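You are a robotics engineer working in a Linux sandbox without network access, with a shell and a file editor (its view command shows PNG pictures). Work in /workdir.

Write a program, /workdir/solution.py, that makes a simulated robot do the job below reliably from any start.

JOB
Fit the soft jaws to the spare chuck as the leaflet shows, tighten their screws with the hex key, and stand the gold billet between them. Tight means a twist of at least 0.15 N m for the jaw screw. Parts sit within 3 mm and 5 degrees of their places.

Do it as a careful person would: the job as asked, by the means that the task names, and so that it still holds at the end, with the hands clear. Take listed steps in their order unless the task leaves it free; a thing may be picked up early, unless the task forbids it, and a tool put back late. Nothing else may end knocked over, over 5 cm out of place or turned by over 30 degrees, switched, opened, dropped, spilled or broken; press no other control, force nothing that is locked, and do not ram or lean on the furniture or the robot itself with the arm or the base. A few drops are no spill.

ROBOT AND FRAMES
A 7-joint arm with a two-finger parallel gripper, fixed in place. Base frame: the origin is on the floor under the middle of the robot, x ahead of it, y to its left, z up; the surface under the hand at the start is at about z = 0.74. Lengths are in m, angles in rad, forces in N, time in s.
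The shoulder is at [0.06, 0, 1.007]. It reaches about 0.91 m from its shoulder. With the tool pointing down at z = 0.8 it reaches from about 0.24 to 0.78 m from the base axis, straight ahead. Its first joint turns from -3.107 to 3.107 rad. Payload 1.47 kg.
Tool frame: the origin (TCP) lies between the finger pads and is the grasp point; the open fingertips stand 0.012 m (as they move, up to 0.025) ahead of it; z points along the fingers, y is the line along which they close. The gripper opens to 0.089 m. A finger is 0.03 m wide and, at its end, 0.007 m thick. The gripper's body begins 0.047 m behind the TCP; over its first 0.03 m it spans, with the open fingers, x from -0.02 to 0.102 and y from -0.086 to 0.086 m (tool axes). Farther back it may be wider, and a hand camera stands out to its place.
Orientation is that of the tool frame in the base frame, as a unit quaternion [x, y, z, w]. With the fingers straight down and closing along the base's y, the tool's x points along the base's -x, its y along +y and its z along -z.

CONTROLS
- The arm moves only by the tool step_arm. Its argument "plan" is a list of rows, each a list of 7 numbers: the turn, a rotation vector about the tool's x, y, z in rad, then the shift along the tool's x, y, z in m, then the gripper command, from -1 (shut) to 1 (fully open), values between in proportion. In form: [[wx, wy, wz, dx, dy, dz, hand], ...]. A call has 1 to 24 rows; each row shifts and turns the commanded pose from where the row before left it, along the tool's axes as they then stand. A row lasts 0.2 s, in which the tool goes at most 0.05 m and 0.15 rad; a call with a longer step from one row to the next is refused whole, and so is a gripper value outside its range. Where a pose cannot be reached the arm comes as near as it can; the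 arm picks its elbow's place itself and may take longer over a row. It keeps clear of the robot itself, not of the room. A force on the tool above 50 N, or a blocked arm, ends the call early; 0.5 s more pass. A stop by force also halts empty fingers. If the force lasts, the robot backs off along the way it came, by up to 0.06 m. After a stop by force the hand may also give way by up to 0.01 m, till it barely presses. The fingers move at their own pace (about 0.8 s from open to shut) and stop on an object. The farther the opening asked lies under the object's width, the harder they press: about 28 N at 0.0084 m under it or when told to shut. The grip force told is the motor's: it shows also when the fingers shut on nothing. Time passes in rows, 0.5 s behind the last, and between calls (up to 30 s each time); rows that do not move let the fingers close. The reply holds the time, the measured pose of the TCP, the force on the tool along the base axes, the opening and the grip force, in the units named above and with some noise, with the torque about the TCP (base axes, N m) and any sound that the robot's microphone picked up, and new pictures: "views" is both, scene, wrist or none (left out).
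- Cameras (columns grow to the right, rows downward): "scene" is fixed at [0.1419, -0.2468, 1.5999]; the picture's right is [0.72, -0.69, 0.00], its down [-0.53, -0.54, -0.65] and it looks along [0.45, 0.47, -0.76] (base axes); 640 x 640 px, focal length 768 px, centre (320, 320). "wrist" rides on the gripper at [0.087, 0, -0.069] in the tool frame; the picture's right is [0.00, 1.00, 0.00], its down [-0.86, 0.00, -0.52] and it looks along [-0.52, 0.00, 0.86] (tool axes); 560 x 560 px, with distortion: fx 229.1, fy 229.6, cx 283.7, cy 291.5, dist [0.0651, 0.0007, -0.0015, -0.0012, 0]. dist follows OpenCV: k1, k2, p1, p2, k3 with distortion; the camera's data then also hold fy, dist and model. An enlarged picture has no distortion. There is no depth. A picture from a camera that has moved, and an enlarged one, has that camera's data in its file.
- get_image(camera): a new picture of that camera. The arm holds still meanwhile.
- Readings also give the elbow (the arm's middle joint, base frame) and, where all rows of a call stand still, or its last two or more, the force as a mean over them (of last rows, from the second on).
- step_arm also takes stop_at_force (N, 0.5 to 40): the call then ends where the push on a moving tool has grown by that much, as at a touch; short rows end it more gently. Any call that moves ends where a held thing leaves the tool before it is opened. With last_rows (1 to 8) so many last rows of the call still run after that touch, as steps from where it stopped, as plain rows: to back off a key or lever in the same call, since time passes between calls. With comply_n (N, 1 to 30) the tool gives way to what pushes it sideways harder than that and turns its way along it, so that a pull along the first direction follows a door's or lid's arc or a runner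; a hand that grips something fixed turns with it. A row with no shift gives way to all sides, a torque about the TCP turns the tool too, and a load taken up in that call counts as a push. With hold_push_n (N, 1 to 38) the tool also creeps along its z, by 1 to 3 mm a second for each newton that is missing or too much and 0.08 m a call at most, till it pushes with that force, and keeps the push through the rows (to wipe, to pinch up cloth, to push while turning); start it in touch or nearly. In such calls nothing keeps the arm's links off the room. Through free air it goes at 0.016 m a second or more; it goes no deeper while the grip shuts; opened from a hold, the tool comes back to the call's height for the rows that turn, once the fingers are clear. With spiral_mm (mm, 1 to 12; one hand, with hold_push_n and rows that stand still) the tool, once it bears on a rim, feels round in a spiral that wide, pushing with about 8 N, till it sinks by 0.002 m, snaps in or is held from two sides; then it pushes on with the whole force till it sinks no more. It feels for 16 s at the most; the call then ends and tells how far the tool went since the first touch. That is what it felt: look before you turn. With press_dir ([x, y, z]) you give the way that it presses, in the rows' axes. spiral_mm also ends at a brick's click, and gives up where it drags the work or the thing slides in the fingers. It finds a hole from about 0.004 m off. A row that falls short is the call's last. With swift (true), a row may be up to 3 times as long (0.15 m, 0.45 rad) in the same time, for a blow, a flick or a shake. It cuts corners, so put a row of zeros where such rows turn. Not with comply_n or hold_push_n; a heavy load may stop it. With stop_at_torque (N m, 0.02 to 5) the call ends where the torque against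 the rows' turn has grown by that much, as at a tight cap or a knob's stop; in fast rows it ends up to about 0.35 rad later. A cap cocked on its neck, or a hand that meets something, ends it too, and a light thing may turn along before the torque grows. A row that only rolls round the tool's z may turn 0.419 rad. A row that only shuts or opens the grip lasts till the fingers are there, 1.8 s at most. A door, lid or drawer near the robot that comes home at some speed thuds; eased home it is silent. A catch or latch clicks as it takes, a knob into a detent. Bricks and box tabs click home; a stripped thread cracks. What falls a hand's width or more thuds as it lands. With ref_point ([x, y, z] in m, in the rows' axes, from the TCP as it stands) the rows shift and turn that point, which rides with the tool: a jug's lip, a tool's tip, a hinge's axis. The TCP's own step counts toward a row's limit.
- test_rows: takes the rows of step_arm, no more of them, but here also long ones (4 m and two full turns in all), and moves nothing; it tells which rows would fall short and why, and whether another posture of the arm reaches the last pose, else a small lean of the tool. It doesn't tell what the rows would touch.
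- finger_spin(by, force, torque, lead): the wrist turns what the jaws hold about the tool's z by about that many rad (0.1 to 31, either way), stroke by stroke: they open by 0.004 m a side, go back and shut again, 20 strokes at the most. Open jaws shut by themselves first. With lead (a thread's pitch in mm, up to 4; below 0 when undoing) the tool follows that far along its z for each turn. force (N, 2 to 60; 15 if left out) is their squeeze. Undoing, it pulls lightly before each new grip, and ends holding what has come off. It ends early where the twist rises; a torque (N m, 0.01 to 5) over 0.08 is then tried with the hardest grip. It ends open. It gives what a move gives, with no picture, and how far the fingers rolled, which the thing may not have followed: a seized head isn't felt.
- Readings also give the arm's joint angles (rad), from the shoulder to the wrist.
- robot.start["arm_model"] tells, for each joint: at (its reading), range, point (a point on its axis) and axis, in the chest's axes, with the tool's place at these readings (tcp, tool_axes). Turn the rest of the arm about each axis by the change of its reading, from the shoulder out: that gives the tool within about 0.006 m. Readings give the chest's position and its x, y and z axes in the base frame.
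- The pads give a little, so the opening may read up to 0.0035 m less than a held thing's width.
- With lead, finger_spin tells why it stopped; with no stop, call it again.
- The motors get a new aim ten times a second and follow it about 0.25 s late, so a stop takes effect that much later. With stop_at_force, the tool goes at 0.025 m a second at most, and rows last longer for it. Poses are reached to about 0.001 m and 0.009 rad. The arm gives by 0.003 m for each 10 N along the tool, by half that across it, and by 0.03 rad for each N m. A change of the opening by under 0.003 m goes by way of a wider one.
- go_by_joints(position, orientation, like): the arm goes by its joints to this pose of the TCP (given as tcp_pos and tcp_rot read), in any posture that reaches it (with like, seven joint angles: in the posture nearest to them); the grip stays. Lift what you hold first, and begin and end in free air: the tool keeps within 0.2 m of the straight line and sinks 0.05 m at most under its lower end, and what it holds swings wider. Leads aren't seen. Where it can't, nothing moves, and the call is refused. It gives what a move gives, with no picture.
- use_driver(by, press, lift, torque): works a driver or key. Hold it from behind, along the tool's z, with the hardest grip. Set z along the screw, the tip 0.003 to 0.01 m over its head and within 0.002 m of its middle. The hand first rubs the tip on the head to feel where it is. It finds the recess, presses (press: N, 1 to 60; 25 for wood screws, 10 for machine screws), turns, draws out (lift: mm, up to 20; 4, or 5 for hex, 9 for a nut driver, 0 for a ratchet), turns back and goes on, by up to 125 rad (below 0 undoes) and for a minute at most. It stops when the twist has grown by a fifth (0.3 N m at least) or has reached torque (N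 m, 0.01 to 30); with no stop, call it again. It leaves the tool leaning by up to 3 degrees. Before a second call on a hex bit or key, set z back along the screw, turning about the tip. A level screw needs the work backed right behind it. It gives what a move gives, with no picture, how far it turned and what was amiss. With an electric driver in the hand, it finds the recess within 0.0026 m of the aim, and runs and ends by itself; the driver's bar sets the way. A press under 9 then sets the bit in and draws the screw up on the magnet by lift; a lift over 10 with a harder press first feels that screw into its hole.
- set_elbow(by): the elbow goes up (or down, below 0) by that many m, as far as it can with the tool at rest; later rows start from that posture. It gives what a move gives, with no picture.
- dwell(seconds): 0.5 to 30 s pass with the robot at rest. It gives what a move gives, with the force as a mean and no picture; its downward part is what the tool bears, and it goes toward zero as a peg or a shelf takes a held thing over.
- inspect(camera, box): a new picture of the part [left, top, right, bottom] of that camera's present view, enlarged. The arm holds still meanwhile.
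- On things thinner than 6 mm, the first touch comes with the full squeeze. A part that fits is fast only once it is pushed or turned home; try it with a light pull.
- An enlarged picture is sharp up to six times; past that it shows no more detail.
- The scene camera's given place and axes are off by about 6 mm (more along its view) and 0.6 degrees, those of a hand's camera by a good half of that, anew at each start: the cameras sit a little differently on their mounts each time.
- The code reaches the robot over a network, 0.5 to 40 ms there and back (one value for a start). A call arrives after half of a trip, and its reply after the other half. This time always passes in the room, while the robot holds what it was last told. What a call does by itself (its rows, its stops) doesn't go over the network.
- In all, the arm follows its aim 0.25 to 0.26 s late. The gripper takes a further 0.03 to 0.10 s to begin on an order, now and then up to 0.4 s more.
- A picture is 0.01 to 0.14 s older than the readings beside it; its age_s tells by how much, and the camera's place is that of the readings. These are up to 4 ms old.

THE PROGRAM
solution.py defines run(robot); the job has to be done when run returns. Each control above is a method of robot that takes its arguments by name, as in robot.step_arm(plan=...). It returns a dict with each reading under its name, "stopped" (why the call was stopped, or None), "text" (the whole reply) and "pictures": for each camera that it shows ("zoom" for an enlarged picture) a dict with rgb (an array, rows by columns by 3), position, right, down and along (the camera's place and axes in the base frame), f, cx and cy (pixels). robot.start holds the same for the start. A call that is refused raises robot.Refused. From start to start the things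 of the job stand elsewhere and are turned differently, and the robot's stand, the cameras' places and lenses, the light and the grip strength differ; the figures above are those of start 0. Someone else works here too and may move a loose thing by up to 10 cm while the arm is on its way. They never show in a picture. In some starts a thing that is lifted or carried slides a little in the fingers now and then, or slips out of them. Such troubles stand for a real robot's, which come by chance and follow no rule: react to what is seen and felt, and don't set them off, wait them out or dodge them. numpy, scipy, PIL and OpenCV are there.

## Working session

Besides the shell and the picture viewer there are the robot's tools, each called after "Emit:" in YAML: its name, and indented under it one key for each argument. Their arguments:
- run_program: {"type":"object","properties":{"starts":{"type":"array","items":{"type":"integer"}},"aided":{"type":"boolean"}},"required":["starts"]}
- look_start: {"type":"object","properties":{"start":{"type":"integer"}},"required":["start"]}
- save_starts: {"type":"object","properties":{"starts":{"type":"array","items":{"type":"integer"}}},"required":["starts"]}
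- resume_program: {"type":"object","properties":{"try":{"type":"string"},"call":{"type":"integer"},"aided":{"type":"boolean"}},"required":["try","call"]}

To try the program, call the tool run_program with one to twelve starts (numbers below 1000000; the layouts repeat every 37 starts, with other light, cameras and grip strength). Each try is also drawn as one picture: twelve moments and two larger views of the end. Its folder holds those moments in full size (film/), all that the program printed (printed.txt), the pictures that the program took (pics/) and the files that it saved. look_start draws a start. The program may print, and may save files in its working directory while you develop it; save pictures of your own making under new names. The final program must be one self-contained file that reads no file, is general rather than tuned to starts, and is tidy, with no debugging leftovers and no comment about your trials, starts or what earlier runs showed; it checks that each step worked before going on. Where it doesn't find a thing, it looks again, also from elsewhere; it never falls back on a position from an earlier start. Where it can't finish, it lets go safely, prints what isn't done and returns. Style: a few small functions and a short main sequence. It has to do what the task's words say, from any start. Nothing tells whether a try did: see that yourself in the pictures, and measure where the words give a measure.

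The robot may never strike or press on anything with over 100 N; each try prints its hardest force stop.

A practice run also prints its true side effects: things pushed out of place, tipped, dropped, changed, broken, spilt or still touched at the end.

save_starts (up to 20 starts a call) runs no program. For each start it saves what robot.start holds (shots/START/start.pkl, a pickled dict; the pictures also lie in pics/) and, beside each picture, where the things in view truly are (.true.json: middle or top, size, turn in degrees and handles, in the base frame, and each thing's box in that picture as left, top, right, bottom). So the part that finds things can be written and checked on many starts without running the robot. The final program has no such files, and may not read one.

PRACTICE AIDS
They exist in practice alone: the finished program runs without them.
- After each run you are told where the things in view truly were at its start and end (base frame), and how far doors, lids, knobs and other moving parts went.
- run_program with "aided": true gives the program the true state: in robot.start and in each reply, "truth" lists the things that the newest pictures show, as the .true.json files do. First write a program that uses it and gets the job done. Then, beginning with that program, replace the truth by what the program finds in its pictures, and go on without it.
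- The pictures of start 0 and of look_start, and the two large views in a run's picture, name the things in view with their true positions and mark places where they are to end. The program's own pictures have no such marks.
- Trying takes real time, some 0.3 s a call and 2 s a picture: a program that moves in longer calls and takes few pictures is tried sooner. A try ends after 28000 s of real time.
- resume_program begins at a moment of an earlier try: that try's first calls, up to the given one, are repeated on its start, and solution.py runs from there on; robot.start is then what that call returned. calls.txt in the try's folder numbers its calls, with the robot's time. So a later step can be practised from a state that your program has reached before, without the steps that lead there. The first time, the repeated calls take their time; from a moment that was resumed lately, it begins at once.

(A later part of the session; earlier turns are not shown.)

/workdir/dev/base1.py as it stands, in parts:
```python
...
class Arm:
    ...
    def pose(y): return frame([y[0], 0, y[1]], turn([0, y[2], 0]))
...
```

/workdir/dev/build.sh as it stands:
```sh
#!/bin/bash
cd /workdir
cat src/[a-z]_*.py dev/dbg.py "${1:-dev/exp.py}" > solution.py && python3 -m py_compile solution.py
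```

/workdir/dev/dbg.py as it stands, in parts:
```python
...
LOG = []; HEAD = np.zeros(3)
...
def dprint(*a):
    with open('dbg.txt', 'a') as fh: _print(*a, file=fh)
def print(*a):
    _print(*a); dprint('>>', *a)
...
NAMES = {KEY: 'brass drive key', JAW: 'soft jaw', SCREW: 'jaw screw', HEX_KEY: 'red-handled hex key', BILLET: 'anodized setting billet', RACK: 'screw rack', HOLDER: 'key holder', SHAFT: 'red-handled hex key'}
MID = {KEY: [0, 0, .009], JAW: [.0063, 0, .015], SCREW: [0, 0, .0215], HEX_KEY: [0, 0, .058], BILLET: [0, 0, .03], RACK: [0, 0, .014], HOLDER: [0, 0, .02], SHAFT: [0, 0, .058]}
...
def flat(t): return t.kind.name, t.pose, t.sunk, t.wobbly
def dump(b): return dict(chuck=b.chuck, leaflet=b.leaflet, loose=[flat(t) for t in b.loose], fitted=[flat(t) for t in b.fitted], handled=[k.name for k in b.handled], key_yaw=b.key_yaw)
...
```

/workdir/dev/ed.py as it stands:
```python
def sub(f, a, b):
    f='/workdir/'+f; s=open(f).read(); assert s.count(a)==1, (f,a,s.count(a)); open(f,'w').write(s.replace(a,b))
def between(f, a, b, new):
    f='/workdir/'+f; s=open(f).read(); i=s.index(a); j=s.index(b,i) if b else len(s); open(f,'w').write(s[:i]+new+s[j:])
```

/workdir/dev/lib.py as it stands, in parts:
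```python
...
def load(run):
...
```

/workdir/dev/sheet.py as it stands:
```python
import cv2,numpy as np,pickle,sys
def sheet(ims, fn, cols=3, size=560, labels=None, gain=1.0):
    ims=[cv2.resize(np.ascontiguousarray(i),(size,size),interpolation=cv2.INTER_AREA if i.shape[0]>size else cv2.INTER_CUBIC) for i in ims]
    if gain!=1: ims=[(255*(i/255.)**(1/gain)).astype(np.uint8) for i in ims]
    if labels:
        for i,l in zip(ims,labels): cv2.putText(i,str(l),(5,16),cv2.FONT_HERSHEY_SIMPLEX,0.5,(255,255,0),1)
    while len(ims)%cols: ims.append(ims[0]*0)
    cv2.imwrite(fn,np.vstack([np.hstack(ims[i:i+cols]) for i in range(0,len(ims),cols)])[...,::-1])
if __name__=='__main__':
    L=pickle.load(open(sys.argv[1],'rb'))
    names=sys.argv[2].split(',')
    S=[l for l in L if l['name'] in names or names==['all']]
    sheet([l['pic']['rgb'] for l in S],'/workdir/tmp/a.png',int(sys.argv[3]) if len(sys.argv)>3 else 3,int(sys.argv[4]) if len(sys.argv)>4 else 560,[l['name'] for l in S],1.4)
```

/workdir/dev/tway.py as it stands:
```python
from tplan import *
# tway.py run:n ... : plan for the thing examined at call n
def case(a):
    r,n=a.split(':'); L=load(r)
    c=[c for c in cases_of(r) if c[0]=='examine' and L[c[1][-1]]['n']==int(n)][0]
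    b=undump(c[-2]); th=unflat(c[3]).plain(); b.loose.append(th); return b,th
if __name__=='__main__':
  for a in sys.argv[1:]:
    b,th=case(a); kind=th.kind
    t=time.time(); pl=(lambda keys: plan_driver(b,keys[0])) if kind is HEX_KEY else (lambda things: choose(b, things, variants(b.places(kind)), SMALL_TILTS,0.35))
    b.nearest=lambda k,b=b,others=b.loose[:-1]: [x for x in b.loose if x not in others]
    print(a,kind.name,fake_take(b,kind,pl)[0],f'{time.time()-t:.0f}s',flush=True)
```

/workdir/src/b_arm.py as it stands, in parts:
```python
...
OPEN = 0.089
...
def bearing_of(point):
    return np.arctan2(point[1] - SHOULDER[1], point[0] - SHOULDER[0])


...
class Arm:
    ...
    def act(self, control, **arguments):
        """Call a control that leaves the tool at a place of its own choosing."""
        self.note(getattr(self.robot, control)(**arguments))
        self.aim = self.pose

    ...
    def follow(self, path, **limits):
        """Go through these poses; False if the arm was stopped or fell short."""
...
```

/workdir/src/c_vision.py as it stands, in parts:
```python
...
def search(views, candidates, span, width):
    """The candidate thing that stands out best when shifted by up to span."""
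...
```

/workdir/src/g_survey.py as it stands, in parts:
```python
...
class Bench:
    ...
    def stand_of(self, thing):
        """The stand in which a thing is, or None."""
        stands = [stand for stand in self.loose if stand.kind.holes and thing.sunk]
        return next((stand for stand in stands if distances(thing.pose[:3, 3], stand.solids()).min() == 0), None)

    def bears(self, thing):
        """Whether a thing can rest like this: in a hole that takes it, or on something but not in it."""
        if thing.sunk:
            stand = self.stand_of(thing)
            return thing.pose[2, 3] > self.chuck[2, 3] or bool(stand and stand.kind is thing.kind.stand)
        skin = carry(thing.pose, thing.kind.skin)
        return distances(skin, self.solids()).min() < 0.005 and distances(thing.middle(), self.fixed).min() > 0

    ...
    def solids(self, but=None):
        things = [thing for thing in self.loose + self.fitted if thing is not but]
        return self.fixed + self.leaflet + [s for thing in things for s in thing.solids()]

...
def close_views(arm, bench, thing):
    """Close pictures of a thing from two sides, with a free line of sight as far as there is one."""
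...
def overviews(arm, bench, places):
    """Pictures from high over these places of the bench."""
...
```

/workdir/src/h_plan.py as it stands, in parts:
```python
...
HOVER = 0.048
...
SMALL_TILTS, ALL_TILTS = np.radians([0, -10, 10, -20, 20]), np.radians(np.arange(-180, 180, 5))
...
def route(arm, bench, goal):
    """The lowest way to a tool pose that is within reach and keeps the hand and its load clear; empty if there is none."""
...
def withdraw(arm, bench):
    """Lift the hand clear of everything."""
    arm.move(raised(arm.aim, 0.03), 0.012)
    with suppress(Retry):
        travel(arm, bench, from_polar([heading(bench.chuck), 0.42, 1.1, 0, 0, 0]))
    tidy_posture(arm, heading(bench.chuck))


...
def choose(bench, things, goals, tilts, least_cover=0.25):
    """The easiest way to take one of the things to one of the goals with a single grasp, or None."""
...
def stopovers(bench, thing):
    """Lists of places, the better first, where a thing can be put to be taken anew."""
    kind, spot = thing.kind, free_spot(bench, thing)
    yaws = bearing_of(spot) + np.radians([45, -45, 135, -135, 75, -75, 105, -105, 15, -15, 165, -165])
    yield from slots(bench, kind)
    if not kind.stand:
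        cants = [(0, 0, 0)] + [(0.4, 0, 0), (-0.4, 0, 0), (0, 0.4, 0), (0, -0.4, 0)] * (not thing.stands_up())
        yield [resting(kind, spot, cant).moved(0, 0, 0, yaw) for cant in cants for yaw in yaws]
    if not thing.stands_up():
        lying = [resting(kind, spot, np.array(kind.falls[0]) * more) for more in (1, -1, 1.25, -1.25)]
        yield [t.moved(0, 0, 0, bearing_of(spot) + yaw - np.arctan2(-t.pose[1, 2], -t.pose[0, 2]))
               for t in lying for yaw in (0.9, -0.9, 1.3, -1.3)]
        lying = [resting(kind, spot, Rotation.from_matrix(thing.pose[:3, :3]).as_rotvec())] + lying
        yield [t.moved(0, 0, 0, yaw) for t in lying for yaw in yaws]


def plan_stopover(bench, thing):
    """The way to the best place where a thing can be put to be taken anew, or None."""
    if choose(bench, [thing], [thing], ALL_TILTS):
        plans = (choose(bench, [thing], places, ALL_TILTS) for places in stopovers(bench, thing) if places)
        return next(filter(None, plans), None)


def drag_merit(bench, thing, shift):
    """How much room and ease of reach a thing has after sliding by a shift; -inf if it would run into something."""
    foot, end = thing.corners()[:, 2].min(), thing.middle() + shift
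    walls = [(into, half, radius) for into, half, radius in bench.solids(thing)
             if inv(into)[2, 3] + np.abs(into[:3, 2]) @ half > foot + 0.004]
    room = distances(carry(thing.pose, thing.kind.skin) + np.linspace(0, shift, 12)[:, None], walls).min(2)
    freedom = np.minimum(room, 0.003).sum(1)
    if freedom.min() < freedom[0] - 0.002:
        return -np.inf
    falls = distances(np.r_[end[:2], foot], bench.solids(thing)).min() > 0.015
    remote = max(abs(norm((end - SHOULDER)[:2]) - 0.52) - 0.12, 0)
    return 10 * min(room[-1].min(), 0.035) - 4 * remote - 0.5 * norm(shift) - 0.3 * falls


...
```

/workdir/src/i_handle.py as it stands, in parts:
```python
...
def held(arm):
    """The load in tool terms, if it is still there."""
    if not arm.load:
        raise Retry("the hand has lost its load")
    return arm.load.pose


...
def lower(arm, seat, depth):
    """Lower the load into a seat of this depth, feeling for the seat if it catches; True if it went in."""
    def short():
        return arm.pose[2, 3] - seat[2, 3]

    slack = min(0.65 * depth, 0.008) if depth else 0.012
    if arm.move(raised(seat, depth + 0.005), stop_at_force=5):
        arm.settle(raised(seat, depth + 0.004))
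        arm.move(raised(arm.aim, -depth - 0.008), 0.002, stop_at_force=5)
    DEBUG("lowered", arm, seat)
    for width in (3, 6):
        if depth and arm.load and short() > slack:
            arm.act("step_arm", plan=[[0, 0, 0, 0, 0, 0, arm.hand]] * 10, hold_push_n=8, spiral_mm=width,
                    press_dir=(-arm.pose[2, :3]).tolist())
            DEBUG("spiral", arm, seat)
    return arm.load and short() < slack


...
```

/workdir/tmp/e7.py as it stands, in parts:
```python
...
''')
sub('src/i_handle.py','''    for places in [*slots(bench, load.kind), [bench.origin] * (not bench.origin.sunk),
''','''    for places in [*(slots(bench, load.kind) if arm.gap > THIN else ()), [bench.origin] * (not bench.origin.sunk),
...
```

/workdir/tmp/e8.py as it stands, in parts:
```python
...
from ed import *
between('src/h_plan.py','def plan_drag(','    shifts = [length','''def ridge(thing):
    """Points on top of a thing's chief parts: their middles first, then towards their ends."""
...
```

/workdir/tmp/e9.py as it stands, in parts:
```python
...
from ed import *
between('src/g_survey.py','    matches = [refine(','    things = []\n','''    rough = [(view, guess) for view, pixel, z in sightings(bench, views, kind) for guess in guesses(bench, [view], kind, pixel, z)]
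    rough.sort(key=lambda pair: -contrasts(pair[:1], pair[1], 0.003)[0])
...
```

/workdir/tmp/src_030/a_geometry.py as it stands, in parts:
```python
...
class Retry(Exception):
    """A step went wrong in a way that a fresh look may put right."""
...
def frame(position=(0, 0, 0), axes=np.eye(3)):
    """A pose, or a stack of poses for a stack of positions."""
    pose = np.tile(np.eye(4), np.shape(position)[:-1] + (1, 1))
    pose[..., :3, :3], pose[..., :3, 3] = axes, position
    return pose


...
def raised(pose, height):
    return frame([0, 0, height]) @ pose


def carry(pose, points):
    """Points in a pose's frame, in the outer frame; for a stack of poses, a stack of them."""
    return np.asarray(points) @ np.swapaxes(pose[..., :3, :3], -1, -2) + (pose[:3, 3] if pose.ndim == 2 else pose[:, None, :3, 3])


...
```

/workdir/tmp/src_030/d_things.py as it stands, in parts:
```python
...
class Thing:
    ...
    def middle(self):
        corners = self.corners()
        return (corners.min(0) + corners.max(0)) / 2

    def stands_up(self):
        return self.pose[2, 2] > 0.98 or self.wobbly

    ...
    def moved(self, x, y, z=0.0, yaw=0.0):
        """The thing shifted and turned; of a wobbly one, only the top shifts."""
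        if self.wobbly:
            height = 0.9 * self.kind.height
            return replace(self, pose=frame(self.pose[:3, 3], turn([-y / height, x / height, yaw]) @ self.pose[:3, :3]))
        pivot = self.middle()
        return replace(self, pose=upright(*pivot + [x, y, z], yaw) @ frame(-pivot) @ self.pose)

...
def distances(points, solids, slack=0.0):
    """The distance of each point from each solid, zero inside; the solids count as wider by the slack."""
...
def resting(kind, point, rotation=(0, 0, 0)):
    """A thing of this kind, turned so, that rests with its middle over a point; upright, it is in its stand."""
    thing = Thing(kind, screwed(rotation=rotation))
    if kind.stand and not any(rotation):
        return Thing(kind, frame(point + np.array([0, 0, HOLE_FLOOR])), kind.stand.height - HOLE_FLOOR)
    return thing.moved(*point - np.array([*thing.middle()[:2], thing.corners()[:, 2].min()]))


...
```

View /workdir/tmp/a.png

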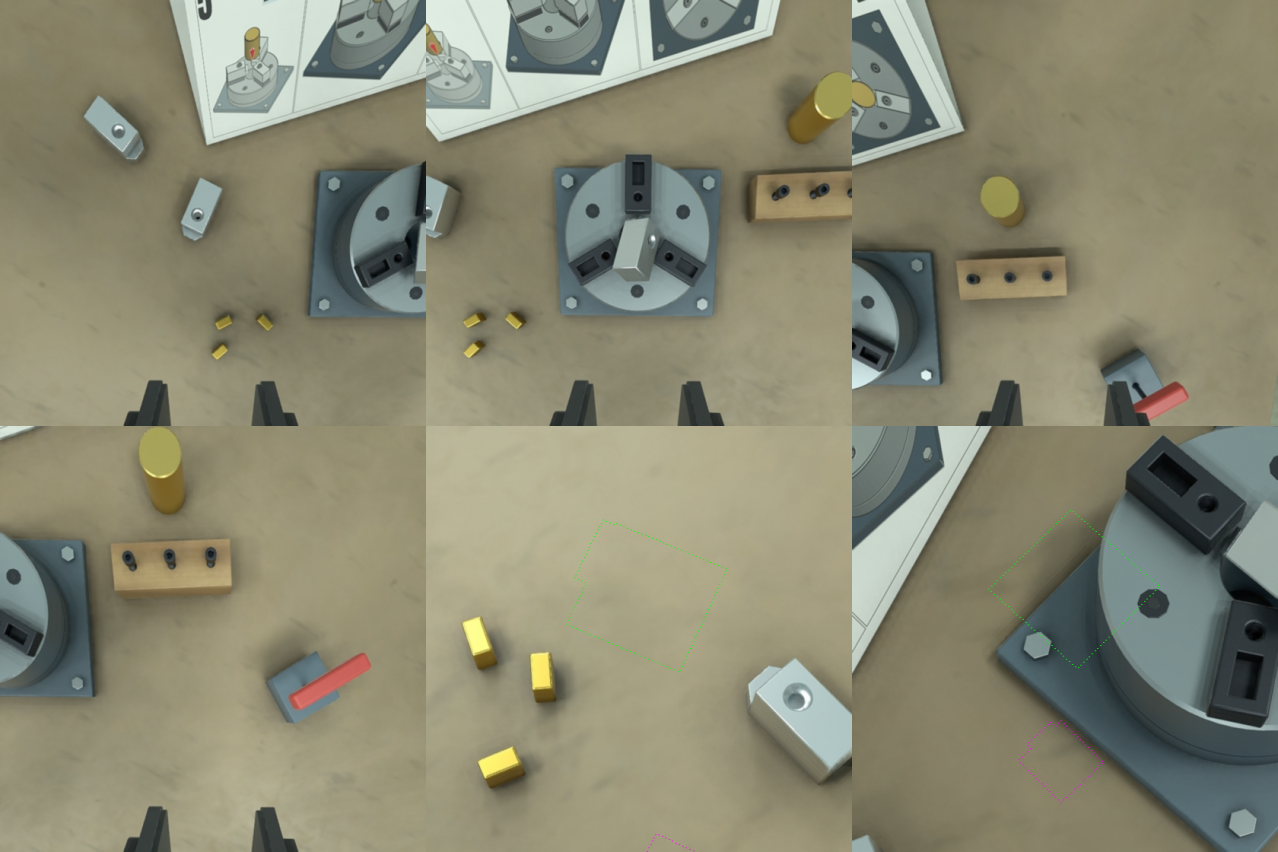

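```bash
cd /workdir; python3 - <<'E'
import glob,re
for f in sorted(glob.glob('runs/*/dbg.txt')):
    grip=None; kind=None; inj=False
    for l in open(f):
        m=re.match(r'(\d+) t(\d+)\s+grip gap ([\d.]+)',l)
        if m: grip=(int(m[1]),int(m[2]),m[3])
        m=re.search(r'\[(\d+) t=([\d.]+) (\w+)\] .*left the tool.* p (\[.*?\])',l)
        if m and grip: print(f.split('/')[1],grip[2],'calls',int(m[1])-grip[0],'dt',round(float(m[2])-grip[1]),m[4])
E
python3 - <<'E'
import sys; sys.path.insert(0,'/workdir/dev')
from lib import *
L=load('032_start20')
last=None
for l in L:
    t=[(t['name'][:4],t['centre'],t['yaw']) for t in l['truth'] if t['name'] in('key holder','red-handled hex key')]
    if len(t)==2 and t!=last: print(l['n'],t); last=t
E
tail -12 runs/032_start20/printed.txt | cut -c1-200
```

```text
021_start0 18.1 calls 15 dt 55 [0.6143, 0.2023, 1.0087]
021_start1 57.6 calls 2 dt 3 [0.4536, 0.3458, 0.8833]
021_start11 30.0 calls 2 dt 2 [0.7263, 0.2176, 0.8173]
024_start0 11.9 calls 2 dt 3 [0.5551, 0.367, 0.8628]
024_start0 30.3 calls 2 dt 4 [0.6814, 0.2166, 0.8773]
024_start0 66.9 calls 1 dt 2 [0.6372, 0.3242, 0.8205]
024_start0 30.1 calls 2 dt 6 [0.6048, 0.2896, 0.8783]
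024_start0 17.3 calls 2 dt 2 [0.712, -0.2276, 0.9036]
024_start0 17.6 calls 208 dt 372 [0.5371, 0.2076, 1.0573]
024_start1 30.0 calls 2 dt 4 [0.5842, 0.3049, 0.8792]
024_start11 17.7 calls 3 dt 8 [0.6235, 0.074, 0.9794]
026_start1 30.0 calls 2 dt 3 [0.6368, 0.3473, 0.8792]
028_start17 13.0 calls 9 dt 45 [0.5706, 0.1599, 0.9157]
028_start3 6.1 calls 33 dt 88 [0.6282, -0.086, 0.7743]
029_start11 13.2 calls 2 dt 5 [0.7283, 0.0199, 0.9227]
029_start54 11.9 calls 1 dt 2 [0.4647, 0.3998, 0.8237]
029_start54 11.9 calls 2 dt 3 [0.4648, 0.3998, 0.8237]
029_start54 11.9 calls 2 dt 3 [0.4838, 0.3976, 0.8217]
029_start54 22.0 calls 2 dt 2 [0.4781, 0.4257, 0.8156]
029_start54 22.0 calls 4 dt 8 [0.4193, 0.452, 0.7928]
030_start9 30.3 calls 1 dt 3 [0.6247, 0.1611, 0.8823]
030_start9 30.3 calls 2 dt 4 [0.6246, 0.1611, 0.882]
030_start9 67.6 calls 1 dt 2 [0.5673, -0.0251, 0.81]
032_start14 12.0 calls 2 dt 4 [0.3237, -0.5688, 0.8907]
032_start14 11.7 calls 1 dt 2 [0.4162, -0.4863, 0.8229]
032_start15 22.0 calls 2 dt 2 [0.6327, 0.1126, 0.8239]
032_start18 12.0 calls 2 dt 2 [0.4108, 0.4588, 0.8226]
032_start19 12.8 calls 1 dt 2 [0.6079, -0.0339, 0.8514]
032_start19 12.8 calls 1 dt 2 [0.5991, -0.0718, 0.846]
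5 [('red-', [0.51, -0.208, 0.804], -58.0), ('key ', [0.51, -0.208, 0.76], -58.0)]
258 [('red-', [0.509, -0.208, 0.804], -109.0), ('key ', [0.51, -0.209, 0.76], -58.0)]
soft jaw:ok(117c 406s) soft jaw:FAIL(751c 2814s)
```

```bash
cd /workdir; cp -r src tmp/src_032; cd dev; python3 - <<'E'
from ed import *
between('src/h_plan.py','    if not thing.stands_up():\n        lying','def drag_merit','''    if not thing.stands_up():
        lying = [resting(kind, spot, np.array(kind.falls[0]) * more) for more in (1, -1, 1.25, -1.25)]
        as_it_is = [resting(kind, spot, Rotation.from_matrix(thing.pose[:3, :3]).as_rotvec())]
        for ways in (lying, as_it_is):
            yield [t.moved(0, 0, 0, bearing_of(spot) + yaw - np.arctan2(-t.pose[1, 2], -t.pose[0, 2]))
                   for t in ways for yaw in (0.9, -0.9, 1.3, -1.3)]
        yield [t.moved(0, 0, 0, yaw) for t in as_it_is + lying for yaw in yaws]


def plan_stopover(bench, thing):
    """The way to the best other place where a thing can be put to be taken anew, or None."""
    for places in stopovers(bench, thing) if choose(bench, [thing], [thing], ALL_TILTS) else ():
        plan = choose(bench, [thing], [p for p in places if norm(p.pose - thing.pose) > 0.05], ALL_TILTS)
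        if plan:
            return plan


''')
sub('src/i_handle.py','if depth else 0.012','if depth else 0.02')
sub('src/g_survey.py','''        skin = carry(thing.pose, thing.kind.skin)
        return distances(skin, self.solids()).min() < 0.005 and distances(thing.middle(), self.fixed).min() > 0''','''        skin, core = carry(thing.pose, thing.kind.skin), carry(thing.pose, thing.kind.parts[0][0].mean(0))
        return distances(skin, self.solids()).min() < 0.005 and distances(core, self.solids()).min() > 0''')
E
time python3 tway.py 032_start18:425 032_start18:637 032_start18:145; grep -n "bears" ../src/*.py
```

```text
032_start18:425 key key[S t0/0 w12 d0 c0] key[S t5/62 w12 d1 c23]  18s
032_start18:637 key key[S t0/0 w12 d8 c0] key[S t5/62 w12 d1 c23]  17s
032_start18:145 key key[S t5/62 w12 d1 c23]  7s
../src/b_arm.py:154:        """Go to a pose and take out what the joints miss it by; False if the tool bears on something."""
../src/g_survey.py:49:    def bears(self, thing):
../src/g_survey.py:165:        if free and (shows(views, thing, 0.3) if kind in bench.handled else shows(views, thing) and bench.bears(thing)):
../src/g_survey.py:197:    return max(filter(bench.bears, options + [leaning]), default=None,
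real	0m46.846s
user	1m0.953s
sys	0m1.392s
```

```bash
cd /workdir; cat > dev/chuckdrop.py <<'E'
# the job with one drop over the chuck for things of some kinds (practice only)
PATIENCE = 3
def drop(arm, bench, goal, rng):
    kind = arm.load.kind
    path = route(arm, bench, goal)
    if not len(path): return
    where = np.array([(inv(bench.chuck) @ p @ arm.load.pose)[:3, 3] for p in path])
    near = np.flatnonzero(norm(where[:, :2], axis=1) < 0.085)
    path = np.r_[path, path[-1:], path[-1:], path[-1:]]
    k = int(rng.choice(near)) if len(near) else len(path) - 4
    first = max(0, k - 18)
    if first: arm.follow(path[:first])
    rows = []; load = arm.load
    for i, pose in enumerate(path[first:k + 3], first):
        step, arm.aim = inv(arm.aim) @ pose, pose
        rows.append([*Rotation.from_matrix(step[:3, :3]).as_rotvec().tolist(), *step[:3, 3].tolist(), -1.0 if i < k - 1 else min(1.0, 2 * (arm.gap + 0.006) / OPEN - 1)])
    arm.hand = rows[-1][-1]; arm.act('step_arm', plan=rows)
    arm.lost = Thing(kind, path[k] @ load.pose)
    dprint(arm.robot.n, 'INJECT', kind.name, k, len(path), ((inv(bench.chuck) @ arm.lost.pose)[:3, 3] * 1000).round())
    if RECORD:
        withdraw(arm, bench); views = list(overviews(arm, bench, [(0, 0)]))
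        T = [t for t in LOG[-1]['truth'] if t['name'] == NAMES[kind] and all(norm(np.array(t['centre']) - o.middle()) > 0.008 for o in bench.loose + bench.fitted if o.kind is kind)]
        dprint('TRUTH', [(carry(inv(bench.chuck), t['centre']) * 1000).round() for t in T])
        if T:
            c = np.array(T[0]['centre']); stray = Thing(kind, frame(c - MID[kind]))
            views = close_views(arm, bench, stray)
            with open('cases.pkl', 'ab') as fh: pickle.dump(('dropped', list(range(len(LOG)))[-len(views):], flat(arm.lost), flat(stray), dump(bench), arm.mount), fh)
    raise Retry('injected drop')
_put = put
RNG = []; DONE = []
def put(arm, bench, goal):
    tag = (goal.kind, len(bench.fitted))
    if goal.kind in KINDS and goal.sunk and not bench.stand_of(goal) and tag not in DONE:
        DONE.append(tag); drop(arm, bench, raised(goal.pose @ inv(held(arm)), min(goal.sunk + 0.02, HOVER)), RNG[0])
    return _put(arm, bench, goal)
_to_do = to_do
def to_do(bench): return [s for s in _to_do(bench) if len(s) > 2 and s[2] in WANTED]
_run2 = run
def run(robot):
    RNG.append(np.random.default_rng(int(robot.start['pictures']['scene']['rgb'].sum())))
    _run2(robot)
E
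(cat dev/chuckdrop.py; echo 'RECORD = True; KINDS = (JAW,); WANTED = (KEY, JAW); PATIENCE = 2') > tmp/x.py; dev/build.sh tmp/x.py
```

```text
(no output)
```

Emit:
run_program:
  starts: [21,22,23,24,25,26,27,28]
  aided: true

```text
start 21: the program ran to its end; ended at 1160 s after 635 calls; force stops 0; side effects: none; picture: runs/033_start21/film.png
truly, at the start (base frame, m): brass drive key middle [0.43, -0.463, 0.749], turned -94.0 degrees; soft jaw middle [0.438, -0.648, 0.755], turned -50.0 degrees; brass drive key middle [0.51, -0.495, 0.749], turned -136.0 degrees; soft jaw middle [0.511, -0.607, 0.755], turned -87.0 degrees; brass drive key middle [0.454, -0.547, 0.749], turned 86.0 degrees; soft jaw middle [0.589, -0.583, 0.755], turned -60.0 degrees; anodized setting billet middle [0.08, -0.661, 0.77], turned 177.0 degrees; jaw screw middle [0.066, -0.551, 0.767], turned 149.0 degrees; jaw screw middle [0.026, -0.528, 0.767], turned 149.0 degrees; jaw screw middle [-0.013, -0.504, 0.767], turned 149.0 degrees
truly, at the end (base frame, m): brass drive key middle [0.27, -0.603, 0.821], turned -90.0 degrees; soft jaw middle [0.31, -0.517, 0.835], turned 30.0 degrees; soft jaw middle [0.23, -0.517, 0.835], turned 150.0 degrees; soft jaw middle [0.589, -0.583, 0.755], turned -60.0 degrees; anodized setting billet middle [0.08, -0.661, 0.77], turned 177.0 degrees; jaw screw middle [0.066, -0.551, 0.767], turned 149.0 degrees; jaw screw middle [0.026, -0.528, 0.767], turned 149.0 degrees; jaw screw middle [-0.013, -0.504, 0.767], turned 149.0 degrees; screw rack middle [0.026, -0.528, 0.754], turned 149.0 degrees; red-handled hex key middle [-0.104, -0.626, 0.804], turned -173.0 degrees; key holder middle [-0.104, -0.626, 0.76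], turned -173.0 degrees
the key did not come up; looking again
injected drop; looking again
injected drop; looking again
there is no way to take the soft jaw; looking again
there is no way to take the soft jaw; looking again
Not done: fit a soft jaw

start 22: the program ran to its end; ended at 720 s after 422 calls; force stops 0; side effects: none; picture: runs/033_start22/film.png
truly, at the start (base frame, m): brass drive key middle [0.491, 0.253, 0.749], turned -32.0 degrees; soft jaw middle [0.757, 0.299, 0.755], turned -12.0 degrees; brass drive key middle [0.649, 0.369, 0.749], turned 143.0 degrees; soft jaw middle [0.733, 0.386, 0.755], turned 169.0 degrees; brass drive key middle [0.564, 0.457, 0.749], turned 27.0 degrees; soft jaw middle [0.68, 0.451, 0.755], turned -17.0 degrees; anodized setting billet middle [0.716, -0.115, 0.77], turned -116.0 degrees; jaw screw middle [0.503, -0.04, 0.767], turned -110.0 degrees; jaw screw middle [0.487, -0.083, 0.767], turned -110.0 degrees; jaw screw middle [0.471, -0.126, 0.767], turned -110.0 degrees; screw rack middle [0.487, -0.083, 0.754], turned -110.0 degrees; red-handled hex key middle [0.706, -0.249, 0.804], turned -74.0 degrees; key holder middle [0.706, -0.249, 0.76], turned -74.0 degrees
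truly, at the end (base frame, m): brass drive key middle [0.608, 0.174, 0.821], turned -60.0 degrees; soft jaw middle [0.771, 0.184, 0.755], turned -91.0 degrees; brass drive key middle [0.609, 0.065, 0.821], turned -120.0 degrees; soft jaw middle [0.733, 0.38, 0.755], turned 150.0 degrees; brass drive key middle [0.703, 0.12, 0.821], turned 0.0 degrees; soft jaw middle [0.68, 0.451, 0.755], turned -17.0 degrees; anodized setting billet middle [0.716, -0.115, 0.77], turned -116.0 degrees; jaw screw middle [0.503, -0.04, 0.767], turned -110.0 degrees; jaw screw middle [0.487, -0.083, 0.767], turned -110.0 degrees; jaw screw middle [0.471, -0.126, 0.767], turned -110.0 degrees; screw rack middle [0.487, -0.083, 0.754], turned -110.0 degrees; red-handled hex key middle [0.706, -0.249, 0.804], turned -74.0 degrees
the fingers did not close on the key; looking again
stopped in row 7: the held thing left the tool; the commanded pose is now the measured one; looking again
injected drop; looking again
the soft jaw did not come up; looking again
Not done: fit a soft jaw, fit a soft jaw, fit a soft jaw

start 23: the program ran to its end; ended at 302 s after 177 calls; force stops 0; side effects: none; picture: runs/033_start23/film.png
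truly, at the start (base frame, m): brass drive key middle [0.513, -0.028, 0.749], turned 21.0 degrees; soft jaw middle [0.647, 0.051, 0.755], turned -22.0 degrees; brass drive key middle [0.526, 0.096, 0.749], turned 3.0 degrees; soft jaw middle [0.813, 0.11, 0.755], turned -32.0 degrees; brass drive key middle [0.507, 0.048, 0.749], turned -13.0 degrees; soft jaw middle [0.788, 0.182, 0.755], turned -169.0 degrees; anodized setting billet middle [0.669, -0.301, 0.77], turned 84.0 degrees; jaw screw middle [0.499, -0.328, 0.767], turned -89.0 degrees; jaw screw middle [0.499, -0.374, 0.767], turned -89.0 degrees; jaw screw middle [0.5, -0.42, 0.767], turned -89.0 degrees; screw rack middle [0.499, -0.374, 0.754], turned -89.0 degrees; red-handled hex key middle [0.575, -0.537, 0.804], turned -110.0 degrees
truly, at the end (base frame, m): brass drive key middle [0.595, 0.038, 0.746], turned -151.0 degrees; soft jaw middle [0.647, 0.051, 0.755], turned -22.0 degrees; brass drive key middle [0.703, -0.13, 0.821], turned 0.0 degrees; soft jaw middle [0.813, 0.11, 0.755], turned -32.0 degrees; brass drive key middle [0.609, -0.076, 0.821], turned -60.0 degrees; soft jaw middle [0.788, 0.182, 0.755], turned -169.0 degrees; anodized setting billet middle [0.669, -0.301, 0.77], turned 84.0 degrees; jaw screw middle [0.499, -0.328, 0.767], turned -89.0 degrees; jaw screw middle [0.499, -0.374, 0.767], turned -89.0 degrees; jaw screw middle [0.5, -0.42, 0.767], turned -89.0 degrees
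the fingers did not close on the key; looking again
the key did not come up; looking again
Not done: fit a key, fit a soft jaw, fit a soft jaw, fit a soft jaw

start 24: the program ran to its end; ended at 583 s after 340 calls; force stops 0; side effects: none; picture: runs/033_start24/film.png
truly, at the start (base frame, m): brass drive key middle [0.464, -0.467, 0.749], turned -84.0 degrees; soft jaw middle [0.437, -0.624, 0.755], turned -104.0 degrees; brass drive key middle [0.434, -0.377, 0.749], turned -116.0 degrees; soft jaw middle [0.438, -0.54, 0.755], turned -178.0 degrees; brass drive key middle [0.587, -0.555, 0.749], turned -50.0 degrees; soft jaw middle [0.567, -0.67, 0.755], turned -62.0 degrees; anodized setting billet middle [0.101, -0.583, 0.77], turned -54.0 degrees; jaw screw middle [0.088, -0.441, 0.767], turned -168.0 degrees; jaw screw middle [0.043, -0.45, 0.767], turned -168.0 degrees; jaw screw middle [-0.002, -0.46, 0.767], turned -168.0 degrees
truly, at the end (base frame, m): brass drive key middle [0.27, -0.603, 0.821], turned -90.0 degrees; soft jaw middle [0.437, -0.624, 0.755], turned -104.0 degrees; brass drive key middle [0.215, -0.509, 0.821], turned -30.0 degrees; soft jaw middle [0.266, -0.535, 0.82], turned 122.0 degrees; brass drive key middle [0.324, -0.508, 0.821], turned -150.0 degrees; soft jaw middle [0.567, -0.67, 0.755], turned -62.0 degrees; anodized setting billet middle [0.101, -0.583, 0.77], turned -54.0 degrees; jaw screw middle [0.088, -0.441, 0.767], turned -168.0 degrees; jaw screw middle [0.043, -0.45, 0.767], turned -168.0 degrees; jaw screw middle [-0.002, -0.46, 0.767], turned -168.0 degrees; red-handled hex key middle [-0.124, -0.528, 0.804], turned 152.0 degrees; screw rack middle [0.043, -0.45, 0.754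], turned -168.0 degrees; key holder middle [-0.124, -0.528, 0.76], turned 152.0 degrees
the fingers did not close on the key; looking again
injected drop; looking again
the soft jaw did not go into its place; looking again
Not done: fit a soft jaw, fit a soft jaw, fit a soft jaw

start 25: the program ran to its end; ended at 395 s after 225 calls; force stops 0; side effects: none; picture: runs/033_start25/film.png
truly, at the start (base frame, m): brass drive key middle [0.351, -0.41, 0.749], turned -130.0 degrees; soft jaw middle [0.343, -0.682, 0.755], turned -51.0 degrees; brass drive key middle [0.443, -0.608, 0.749], turned -102.0 degrees; soft jaw middle [0.432, -0.701, 0.755], turned -67.0 degrees; brass drive key middle [0.405, -0.484, 0.749], turned -61.0 degrees; soft jaw middle [0.559, -0.576, 0.755], turned 93.0 degrees; anodized setting billet middle [0.009, -0.662, 0.77], turned 160.0 degrees; jaw screw middle [0.036, -0.483, 0.767], turned -148.0 degrees; jaw screw middle [-0.002, -0.507, 0.767], turned -148.0 degrees; jaw screw middle [-0.041, -0.532, 0.767], turned -148.0 degrees; screw rack middle [-0.002, -0.507, 0.754], turned -148.0 degrees; red-handled hex key middle [-0.128, -0.694, 0.804], turned 173.0 degrees; key holder middle [-0.128, -0.694, 0.76], turned 173.0 degrees
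truly, at the end (base frame, m): brass drive key middle [0.165, -0.508, 0.821], turned 151.0 degrees; soft jaw middle [0.293, -0.697, 0.755], turned -66.0 degrees; brass drive key middle [0.274, -0.509, 0.821], turned -150.0 degrees; soft jaw middle [0.432, -0.701, 0.755], turned -67.0 degrees; brass drive key middle [0.22, -0.603, 0.821], turned -90.0 degrees; soft jaw middle [0.248, -0.554, 0.827], turned 149.0 degrees; anodized setting billet middle [0.009, -0.662, 0.77], turned 160.0 degrees; jaw screw middle [0.036, -0.483, 0.767], turned -148.0 degrees; jaw screw middle [-0.002, -0.507, 0.767], turned -148.0 degrees; jaw screw middle [-0.041, -0.532, 0.767], turned -148.0 degrees; screw rack middle [-0.002, -0.507, 0.754], turned -148.0 degrees; red-handled hex key middle [-0.128, -0.694, 0.804], turned 173.0 degrees
the soft jaw is not where it should be; looking again
injected drop; looking again
Not done: fit a soft jaw, fit a soft jaw, fit a soft jaw

start 26: the program ran to its end; ended at 555 s after 283 calls; force stops 0; side effects: none; picture: runs/033_start26/film.png
truly, at the start (base frame, m): brass drive key middle [0.44, 0.272, 0.749], turned -10.0 degrees; soft jaw middle [0.665, 0.346, 0.755], turned 129.0 degrees; brass drive key middle [0.53, 0.362, 0.749], turned -148.0 degrees; soft jaw middle [0.732, 0.44, 0.755], turned 14.0 degrees; brass drive key middle [0.597, 0.362, 0.749], turned 16.0 degrees; soft jaw middle [0.627, 0.479, 0.755], turned 6.0 degrees; anodized setting billet middle [0.648, -0.034, 0.77], turned -9.0 degrees; jaw screw middle [0.42, 0.091, 0.767], turned -62.0 degrees; jaw screw middle [0.442, 0.051, 0.767], turned -62.0 degrees; jaw screw middle [0.463, 0.01, 0.767], turned -62.0 degrees; screw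 rack middle [0.442, 0.051, 0.754], turned -62.0 degrees
truly, at the end (base frame, m): anodized setting billet middle [0.648, -0.034, 0.77], turned -9.0 degrees; jaw screw middle [0.42, 0.091, 0.767], turned -62.0 degrees; jaw screw middle [0.442, 0.051, 0.767], turned -62.0 degrees; jaw screw middle [0.463, 0.01, 0.767], turned -62.0 degrees; red-handled hex key middle [0.524, -0.227, 0.804], turned -120.0 degrees; key holder middle [0.524, -0.227, 0.76], turned -120.0 degrees; screw rack middle [0.442, 0.051, 0.754], turned -62.0 degrees; leaflet middle [0.839, 0.167, 0.873], turned -88.0 degrees
injected drop; looking again
CRASH ValueError('matmul: Input operand 1 has a mismatch in its core dimension 0, with gufunc signature (n?,k),(k,m?)->(n?,m?) (size 4 is different from 6)') (373, 'misses')

start 27: the program ran to its end; ended at 1384 s after 788 calls; force stops 0; side effects: none; picture: runs/033_start27/film.png
truly, at the start (base frame, m): brass drive key middle [0.469, -0.491, 0.749], turned -80.0 degrees; soft jaw middle [0.489, -0.573, 0.755], turned -119.0 degrees; brass drive key middle [0.532, -0.508, 0.749], turned -109.0 degrees; soft jaw middle [0.572, -0.625, 0.755], turned -75.0 degrees; brass drive key middle [0.661, -0.535, 0.749], turned -47.0 degrees; soft jaw middle [0.646, -0.614, 0.755], turned -89.0 degrees; anodized setting billet middle [0.148, -0.585, 0.77], turned 46.0 degrees; jaw screw middle [0.119, -0.387, 0.767], turned -146.0 degrees; jaw screw middle [0.081, -0.413, 0.767], turned -146.0 degrees; jaw screw middle [0.043, -0.439, 0.767], turned -146.0 degrees; screw rack middle [0.081, -0.413, 0.754], turned -146.0 degrees
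truly, at the end (base frame, m): soft jaw middle [0.279, -0.516, 0.835], turned 150.0 degrees; soft jaw middle [0.32, -0.586, 0.835], turned -90.0 degrees; soft jaw middle [0.36, -0.517, 0.835], turned 30.0 degrees; anodized setting billet middle [0.148, -0.585, 0.77], turned 46.0 degrees; jaw screw middle [0.119, -0.387, 0.767], turned -146.0 degrees; jaw screw middle [0.081, -0.413, 0.767], turned -146.0 degrees; jaw screw middle [0.043, -0.439, 0.767], turned -146.0 degrees; red-handled hex key middle [-0.002, -0.634, 0.804], turned -142.0 degrees; screw rack middle [0.081, -0.413, 0.754], turned -146.0 degrees; key holder middle [-0.002, -0.634, 0.76], turned -142.0 degrees
injected drop; looking again
injected drop; looking again
injected drop; looking again
Done.

start 28: the program ran to its end; ended at 564 s after 324 calls; force stops 0; side effects: none; picture: runs/033_start28/film.png
truly, at the start (base frame, m): brass drive key middle [0.486, 0.033, 0.749], turned -34.0 degrees; soft jaw middle [0.642, 0.155, 0.755], turned 3.0 degrees; brass drive key middle [0.523, 0.146, 0.749], turned 34.0 degrees; soft jaw middle [0.681, 0.209, 0.755], turned -180.0 degrees; brass drive key middle [0.612, 0.29, 0.749], turned 80.0 degrees; soft jaw middle [0.755, 0.277, 0.755], turned 1.0 degrees; anodized setting billet middle [0.694, -0.23, 0.77], turned 76.0 degrees; jaw screw middle [0.465, -0.124, 0.767], turned -61.0 degrees; jaw screw middle [0.487, -0.164, 0.767], turned -61.0 degrees; jaw screw middle [0.51, -0.205, 0.767], turned -61.0 degrees; screw rack middle [0.487, -0.164, 0.754], turned -61.0 degrees
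truly, at the end (base frame, m): brass drive key middle [0.609, -0.084, 0.821], turned -120.0 degrees; soft jaw middle [0.717, 0.176, 0.755], turned 34.0 degrees; brass drive key middle [0.703, -0.03, 0.821], turned 0.0 degrees; soft jaw middle [0.681, 0.209, 0.755], turned -180.0 degrees; brass drive key middle [0.608, 0.024, 0.821], turned -60.0 degrees; soft jaw middle [0.754, 0.259, 0.755], turned -12.0 degrees; anodized setting billet middle [0.694, -0.23, 0.77], turned 76.0 degrees; jaw screw middle [0.465, -0.124, 0.767], turned -61.0 degrees; jaw screw middle [0.487, -0.164, 0.767], turned -61.0 degrees; jaw screw middle [0.51, -0.205, 0.767], turned -61.0 degrees; screw rack middle [0.487, -0.164, 0.754], turned -61.0 degrees
stopped in row 8: the held thing left the tool; the commanded pose is now the measured one; looking again
injected drop; looking again
stopped in row 8: the held thing left the tool; the commanded pose is now the measured one; looking again
Not done: fit a soft jaw, fit a soft jaw, fit a soft jaw
```

```bash
cd /workdir; for s in 22 23 24; do echo == $s; dev/lg 033_start$s 0 9999 150 | grep -B3 -A4 "did not close"; done; echo; tail -22 runs/033_start26/dbg.txt | cut -c1-160
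```

```text
== 22
71 t128 see key moved [-1.1 -0.1] 0.2 share 0.72 err [-1.7  0.2 -0.3  0.5]
75 t134 see key moved [1.5 0.1] 0.3 share 0.67 err [-0.7  0.2 -0.3  0.4]
81 t140   grip gap 0.0/12 tilt 0 bend 1.1
>> the fingers did not close on the key; looking again
107 t=187.9 set_elbow]  {'out of reach, approached as far as the arm can': 'row 1'} p [0.5683, 0.4097, 0.8532] gap 0.0221
109 t189 examine key [  9. 186. -57.] up [0. 0. 1.] -> [0. 0. 1.] [0.98 1.  ] err [-0.1 -0.4 -0.3 -0.5]
123 t=217.4 set_elbow]  {'out of reach, approached as far as the arm can': 'row 1'} p [0.3247, 0.5386, 1.0627] gap 0.0221
127 t=220.7 set_elbow]  {'out of reach, approached as far as the arm can': 'row 1'} p [0.3239, 0.5385, 1.0927] gap 0.0221
== 23
116 t208 see key moved [ 0.1 -0.4] 0.1 share 0.75 err [-0.7 -0.1 -0.2  0.1]
120 t214 see key moved [1.6 2.1] 0.2 share 0.68 err [ 0.2  0.5 -0.2  0.1]
133 t226   grip gap 0.1/12 tilt 0 bend 0.5
>> the fingers did not close on the key; looking again
160 t278 examine key [-94. 141. -55.] up [-1.  0.  0.] -> [0. 0. 1.] [0.99 1.  ] err [ 0.2 -0.6 -0.2  0.2]
166 t289 see key moved [-0.1 -0.2] 0.4 share 0.68 err [ 0.1 -0.8 -0.2 -0.2]
173 t297   grip gap 11.9/12 tilt 0 bend 0.6
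>> the key did not come up; looking again
== 24
26 t=42.7 set_elbow]  {'out of reach, approached as far as the arm can': 'row 1'} p [0.1778, -0.4939, 0.9405] gap 0.0885
45 t100 see key moved [ 0.1 -0.5] 2.6 share 0.68 err [-0.5 -0.3 -0.2  0.5]
51 t107   grip gap 0.0/12 tilt 0 bend 0.8
>> the fingers did not close on the key; looking again
76 t=156.1 set_elbow]  {'out of reach, approached as far as the arm can': 'row 1'} p [0.5482, -0.4391, 0.8544] gap 0.0221
78 t=159.3 set_elbow]  {'out of reach, approached as far as the arm can': 'row 1'} p [0.589, -0.3905, 0.8531] gap 0.0221
80 t160 examine key [-47. 239. -57.] up [0. 0. 1.] -> [0. 0. 1.] [0.97 0.99] err [-0.4  0.  -0.2 -0.2]
95 t=188.8 set_elbow]  {'out of reach, approached as far as the arm can': 'row 1'} p [0.6909, -0.228, 1.0617] gap 0.0221

    f_new = fun(x_new)
    self._update_fun()
    ~~~~~~~~~~~~~~~~^^
    self.f = self.fun_wrapped(xp_copy(self.x))
             ~~~~~~~~~~~~~~~~^^^^^^^^^^^^^^^^^
    return np.atleast_1d(self.fun(x))
                         ~~~~~~~~^^^
    return self.f(x, *self.args, **self.kwargs)
           ~~~~~~^^^^^^^^^^^^^^^^^^^^^^^^^^^^^^
  File "solution.py", line 388, in <lambda>
    x = least_squares(lambda x: np.r_[misses(x) * weights, 0.0003 * x / spread], x, x_scale=spread,
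                                      ~~~~~~^^^
  File "solution.py", line 373, in misses
    return np.concatenate([((view.project(blend @ shapes[k][0]) - edge) * normal).sum(1) * grain
                                          ~~~~~~^~~~~~~~~~~~~~
ValueError: matmul: Input operand 1 has a mismatch in its core dimension 0, with gufunc signature (n?,k),(k,m?)->(n?,m?) (size 4 is different from 6)
```

```bash
cd /workdir; for s in 21 22 24 25 26 27 28; do echo == $s; dev/lg2 033_start$s 0 9999 120 | sed -n '/INJECT/,$p' | grep -v "^ *File\|^  *[a-z^]\|gap 1[12]" | head -42; done
```

```text
== 21
276 INJECT soft jaw 7 12 [40 -0 44]
TRUTH [array([129., -16., -50])]
>> injected drop
328 t539 ex soft jaw [126 -16 -51] up [0 -1 0] -> [0 -1 0] [0.98 1 ] err [0.4 0.1 -0.8 0.3]
368 t624 grip gap 67.3/67 tilt 20
403 t674 grip gap 57.6/57 tilt 5
425 t704 grip gap 30.0/30 tilt 0
427 INJECT soft jaw 15 23 [-24 69 44]
TRUTH [array([-124., 209., -50])]
>> injected drop
472 t806 ex soft jaw [-124 209 -51] up [0 0 1] -> [-1 0 0] [0.01 0.44] err [0.3 9.2 57.9 0.3]
488 t848 ex soft jaw [67 -380 -51] up [0 1 0] -> [-0.2 0.98 0.06] [0.46 0.54] err [-340.4 -91.2 -63.8 34.9]
501 t882 ex soft jaw [90 -359 -51] up [0 -1 0] -> [-1 0 0] [0.57 0.04] err [-349.8 -118.5 -62.1 56.4]
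515 t920 ex soft jaw [42 -344 29] up [0 -1 0] -> [-0.04 1 -0 ] [0.44 0.55] err [-338.5 -91.5 -69.9 37 ]
556 t1024 ex soft jaw [-124 209 -51] up [0 0 1] -> [0 0 1] [0.98 0.84] err [0.9 0.8 -0.5 0.2]
576 t1052 grip gap 30.1/30 tilt 0
>> there is no way to take the soft jaw
>> there is no way to take the soft jaw
>> Not done: fit a soft jaw
== 22
333 INJECT soft jaw 7 12 [40 0 44]
TRUTH [array([132., 63., -51])]
>> injected drop
381 t631 ex soft jaw [132 64 -51] up [0 1 0] -> [0 1 0] [0.94 0.94] err [-0.3 0.2 -0.6 -0.4]
418 t711 grip gap 29.9/30 tilt 20
419 t=713.5 the held thing left the tool p [0.7254, 0.3871, 0.8194] gap 0.0001
>> the soft jaw did not come up
420 t=714.2 the held thing left the tool p [0.725, 0.3867, 0.8167] gap 0.0001
>> Not done: fit a soft jaw, fit a soft jaw, fit a soft jaw
== 24
240 INJECT soft jaw 6 12 [-11 -2 44]
TRUTH [array([23., 53., 15])]
>> injected drop
291 t483 ex soft jaw [24 53 15] up [0 0 1] -> [0 0 1] [0.84 0.8 ] err [0.1 -0.2 -0.2 0.7]
333 t574 grip gap 29.8/30 tilt 0
336 t=577.8 the held thing left the tool p [0.2249, -0.515, 0.8903] gap 0.0
>> the soft jaw did not go into its place
>> Not done: fit a soft jaw, fit a soft jaw, fit a soft jaw
== 25
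199 INJECT soft jaw 17 23 [-10 -17 44]
TRUTH [array([14., 28., 21])]
>> injected drop
>> Not done: fit a soft jaw, fit a soft jaw, fit a soft jaw
== 26
146 INJECT soft jaw 16 27 [21 17 44]
TRUTH [array([6., 11., 19])]
>> injected drop
199 t322 ex soft jaw [-56 -414 -33] up [-1 0 0] -> [-0 -1 -0.03] [0.41 0.57] err [-57.8 -418.5 -60.1 -1.9]
213 t366 ex soft jaw [-81 -116 -13] up [-1 0 0] -> [-1 0 0] [0.59 0.07] err [-82.8 -129.5 -38.8 -61.8]
228 t409 ex soft jaw [-83 -403 -33] up [-1 0 0] -> [-0.07 1 0.03] [0.38 0.77] err [-85.2 -398.4 -42 -1.5]
240 t445 ex soft jaw [69 -120 -13] up [-1 0 0] -> [0 0 -1] [0.21 0.5 ] err [49 -94.8 -70.2 -61.9]
Traceback (most recent call last):
ValueError: matmul: Input operand 1 has a mismatch in its core dimension 0, with gufunc signature (n?,k),(k,m?)->(n?,m?)
== 27
171 INJECT soft jaw 6 15 [-14 54 44]
TRUTH [array([14., 213., -51])]
>> injected drop
218 t357 ex soft jaw [11 214 -51] up [0 0 -1] -> [-1 0 0] [-0.04 0.55] err [16.1 20.2 18.4 0.5]
230 t392 ex soft jaw [86 255 -51] up [0 0 1] -> [0 0 1] [0.86 0.82] err [0.5 0.6 0 0.4]
250 t433 ex soft jaw [77 -335 -51] up [0 1 0] -> [-0.04 1 0 ] [0.44 0.71] err [-546.7 -68.7 10.3 26.8]
264 t470 ex soft jaw [70 -117 -17] up [-1 0 0] -> [-1 0 0] [0.54 0.05] err [-331.4 -60.3 34.4 -11.1]
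297 t560 ex soft jaw [12 213 -51] up [0 0 -1] -> [-1 0 0] [0.44 -0.01] err [-25.2 8.7 58.4 0.9]
314 t600 ex soft jaw [77 -335 -51] up [0 1 0] -> [-0.05 1 0.01] [0.44 0.71] err [-546.8 -68.8 10.4 26.7]
328 t634 ex soft jaw [82 -353 19] up [-1 0 0] -> [-0.08 -0.05 1 ] [0.44 0.34] err [-526.3 -87.3 12.5 26.1]
340 t668 ex soft jaw [70 -117 -17] up [-1 0 0] -> [-1 0 0] [0.55 0.07] err [-332.6 -59.8 34.4 79 ]
359 t705 grip gap 30.0/30 tilt 30
387 t737 grip gap 30.0/30 tilt 0
414 t780 grip gap 29.9/30 tilt 50
442 t814 grip gap 30.2/30 tilt 0
444 INJECT soft jaw 10 20 [-42 61 44]
TRUTH [array([14., 213., -51]), array([-131., 450., -51])]
>> injected drop
489 t903 ex soft jaw [12 213 -51] up [0 0 -1] -> [0 0 -1] [0.98 0.99] err [0.5 0.9 0 0.4]
501 t926 ex soft jaw [-130 450 -51] up [0 1 0] -> [0 1 0] [0.97 0.84] err [0.1 0.4 -0.3 -0.2]
548 t1009 grip gap 66.7/67 tilt 25
572 t1046 grip gap 66.4/67 tilt 5
597 t1078 grip gap 29.7/30 tilt 0
634 t1124 grip gap 66.8/67 tilt 35
667 t1162 grip gap 30.1/30 tilt 0
670 INJECT soft jaw 21 25 [-20 35 44]
TRUTH [array([-28., 49., 39])]
>> injected drop
722 t1276 ex soft jaw [-30 52 29] up [0 0 1] -> [0 0 1] [0.72 0.9 ] err [0.6 -0.1 0 0.4]
770 t1363 grip gap 30.1/30 tilt 0
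>> Done.
== 28
235 INJECT soft jaw 5 11 [35 39 44]
TRUTH [array([77., 206., -50])]
>> injected drop
282 t474 ex soft jaw [78 209 -51] up [0 0 -1] -> [0 0 -1] [0.98 0.93] err [-0.2 -1 -1 -0.1]
319 t556 grip gap 29.9/30 tilt 10
321 t=559.5 the held thing left the tool {'heard': 'thud'} p [0.7403, 0.1231, 0.8792] gap 0.0
>> the held thing left the tool
>> Not done: fit a soft jaw, fit a soft jaw, fit a soft jaw
```

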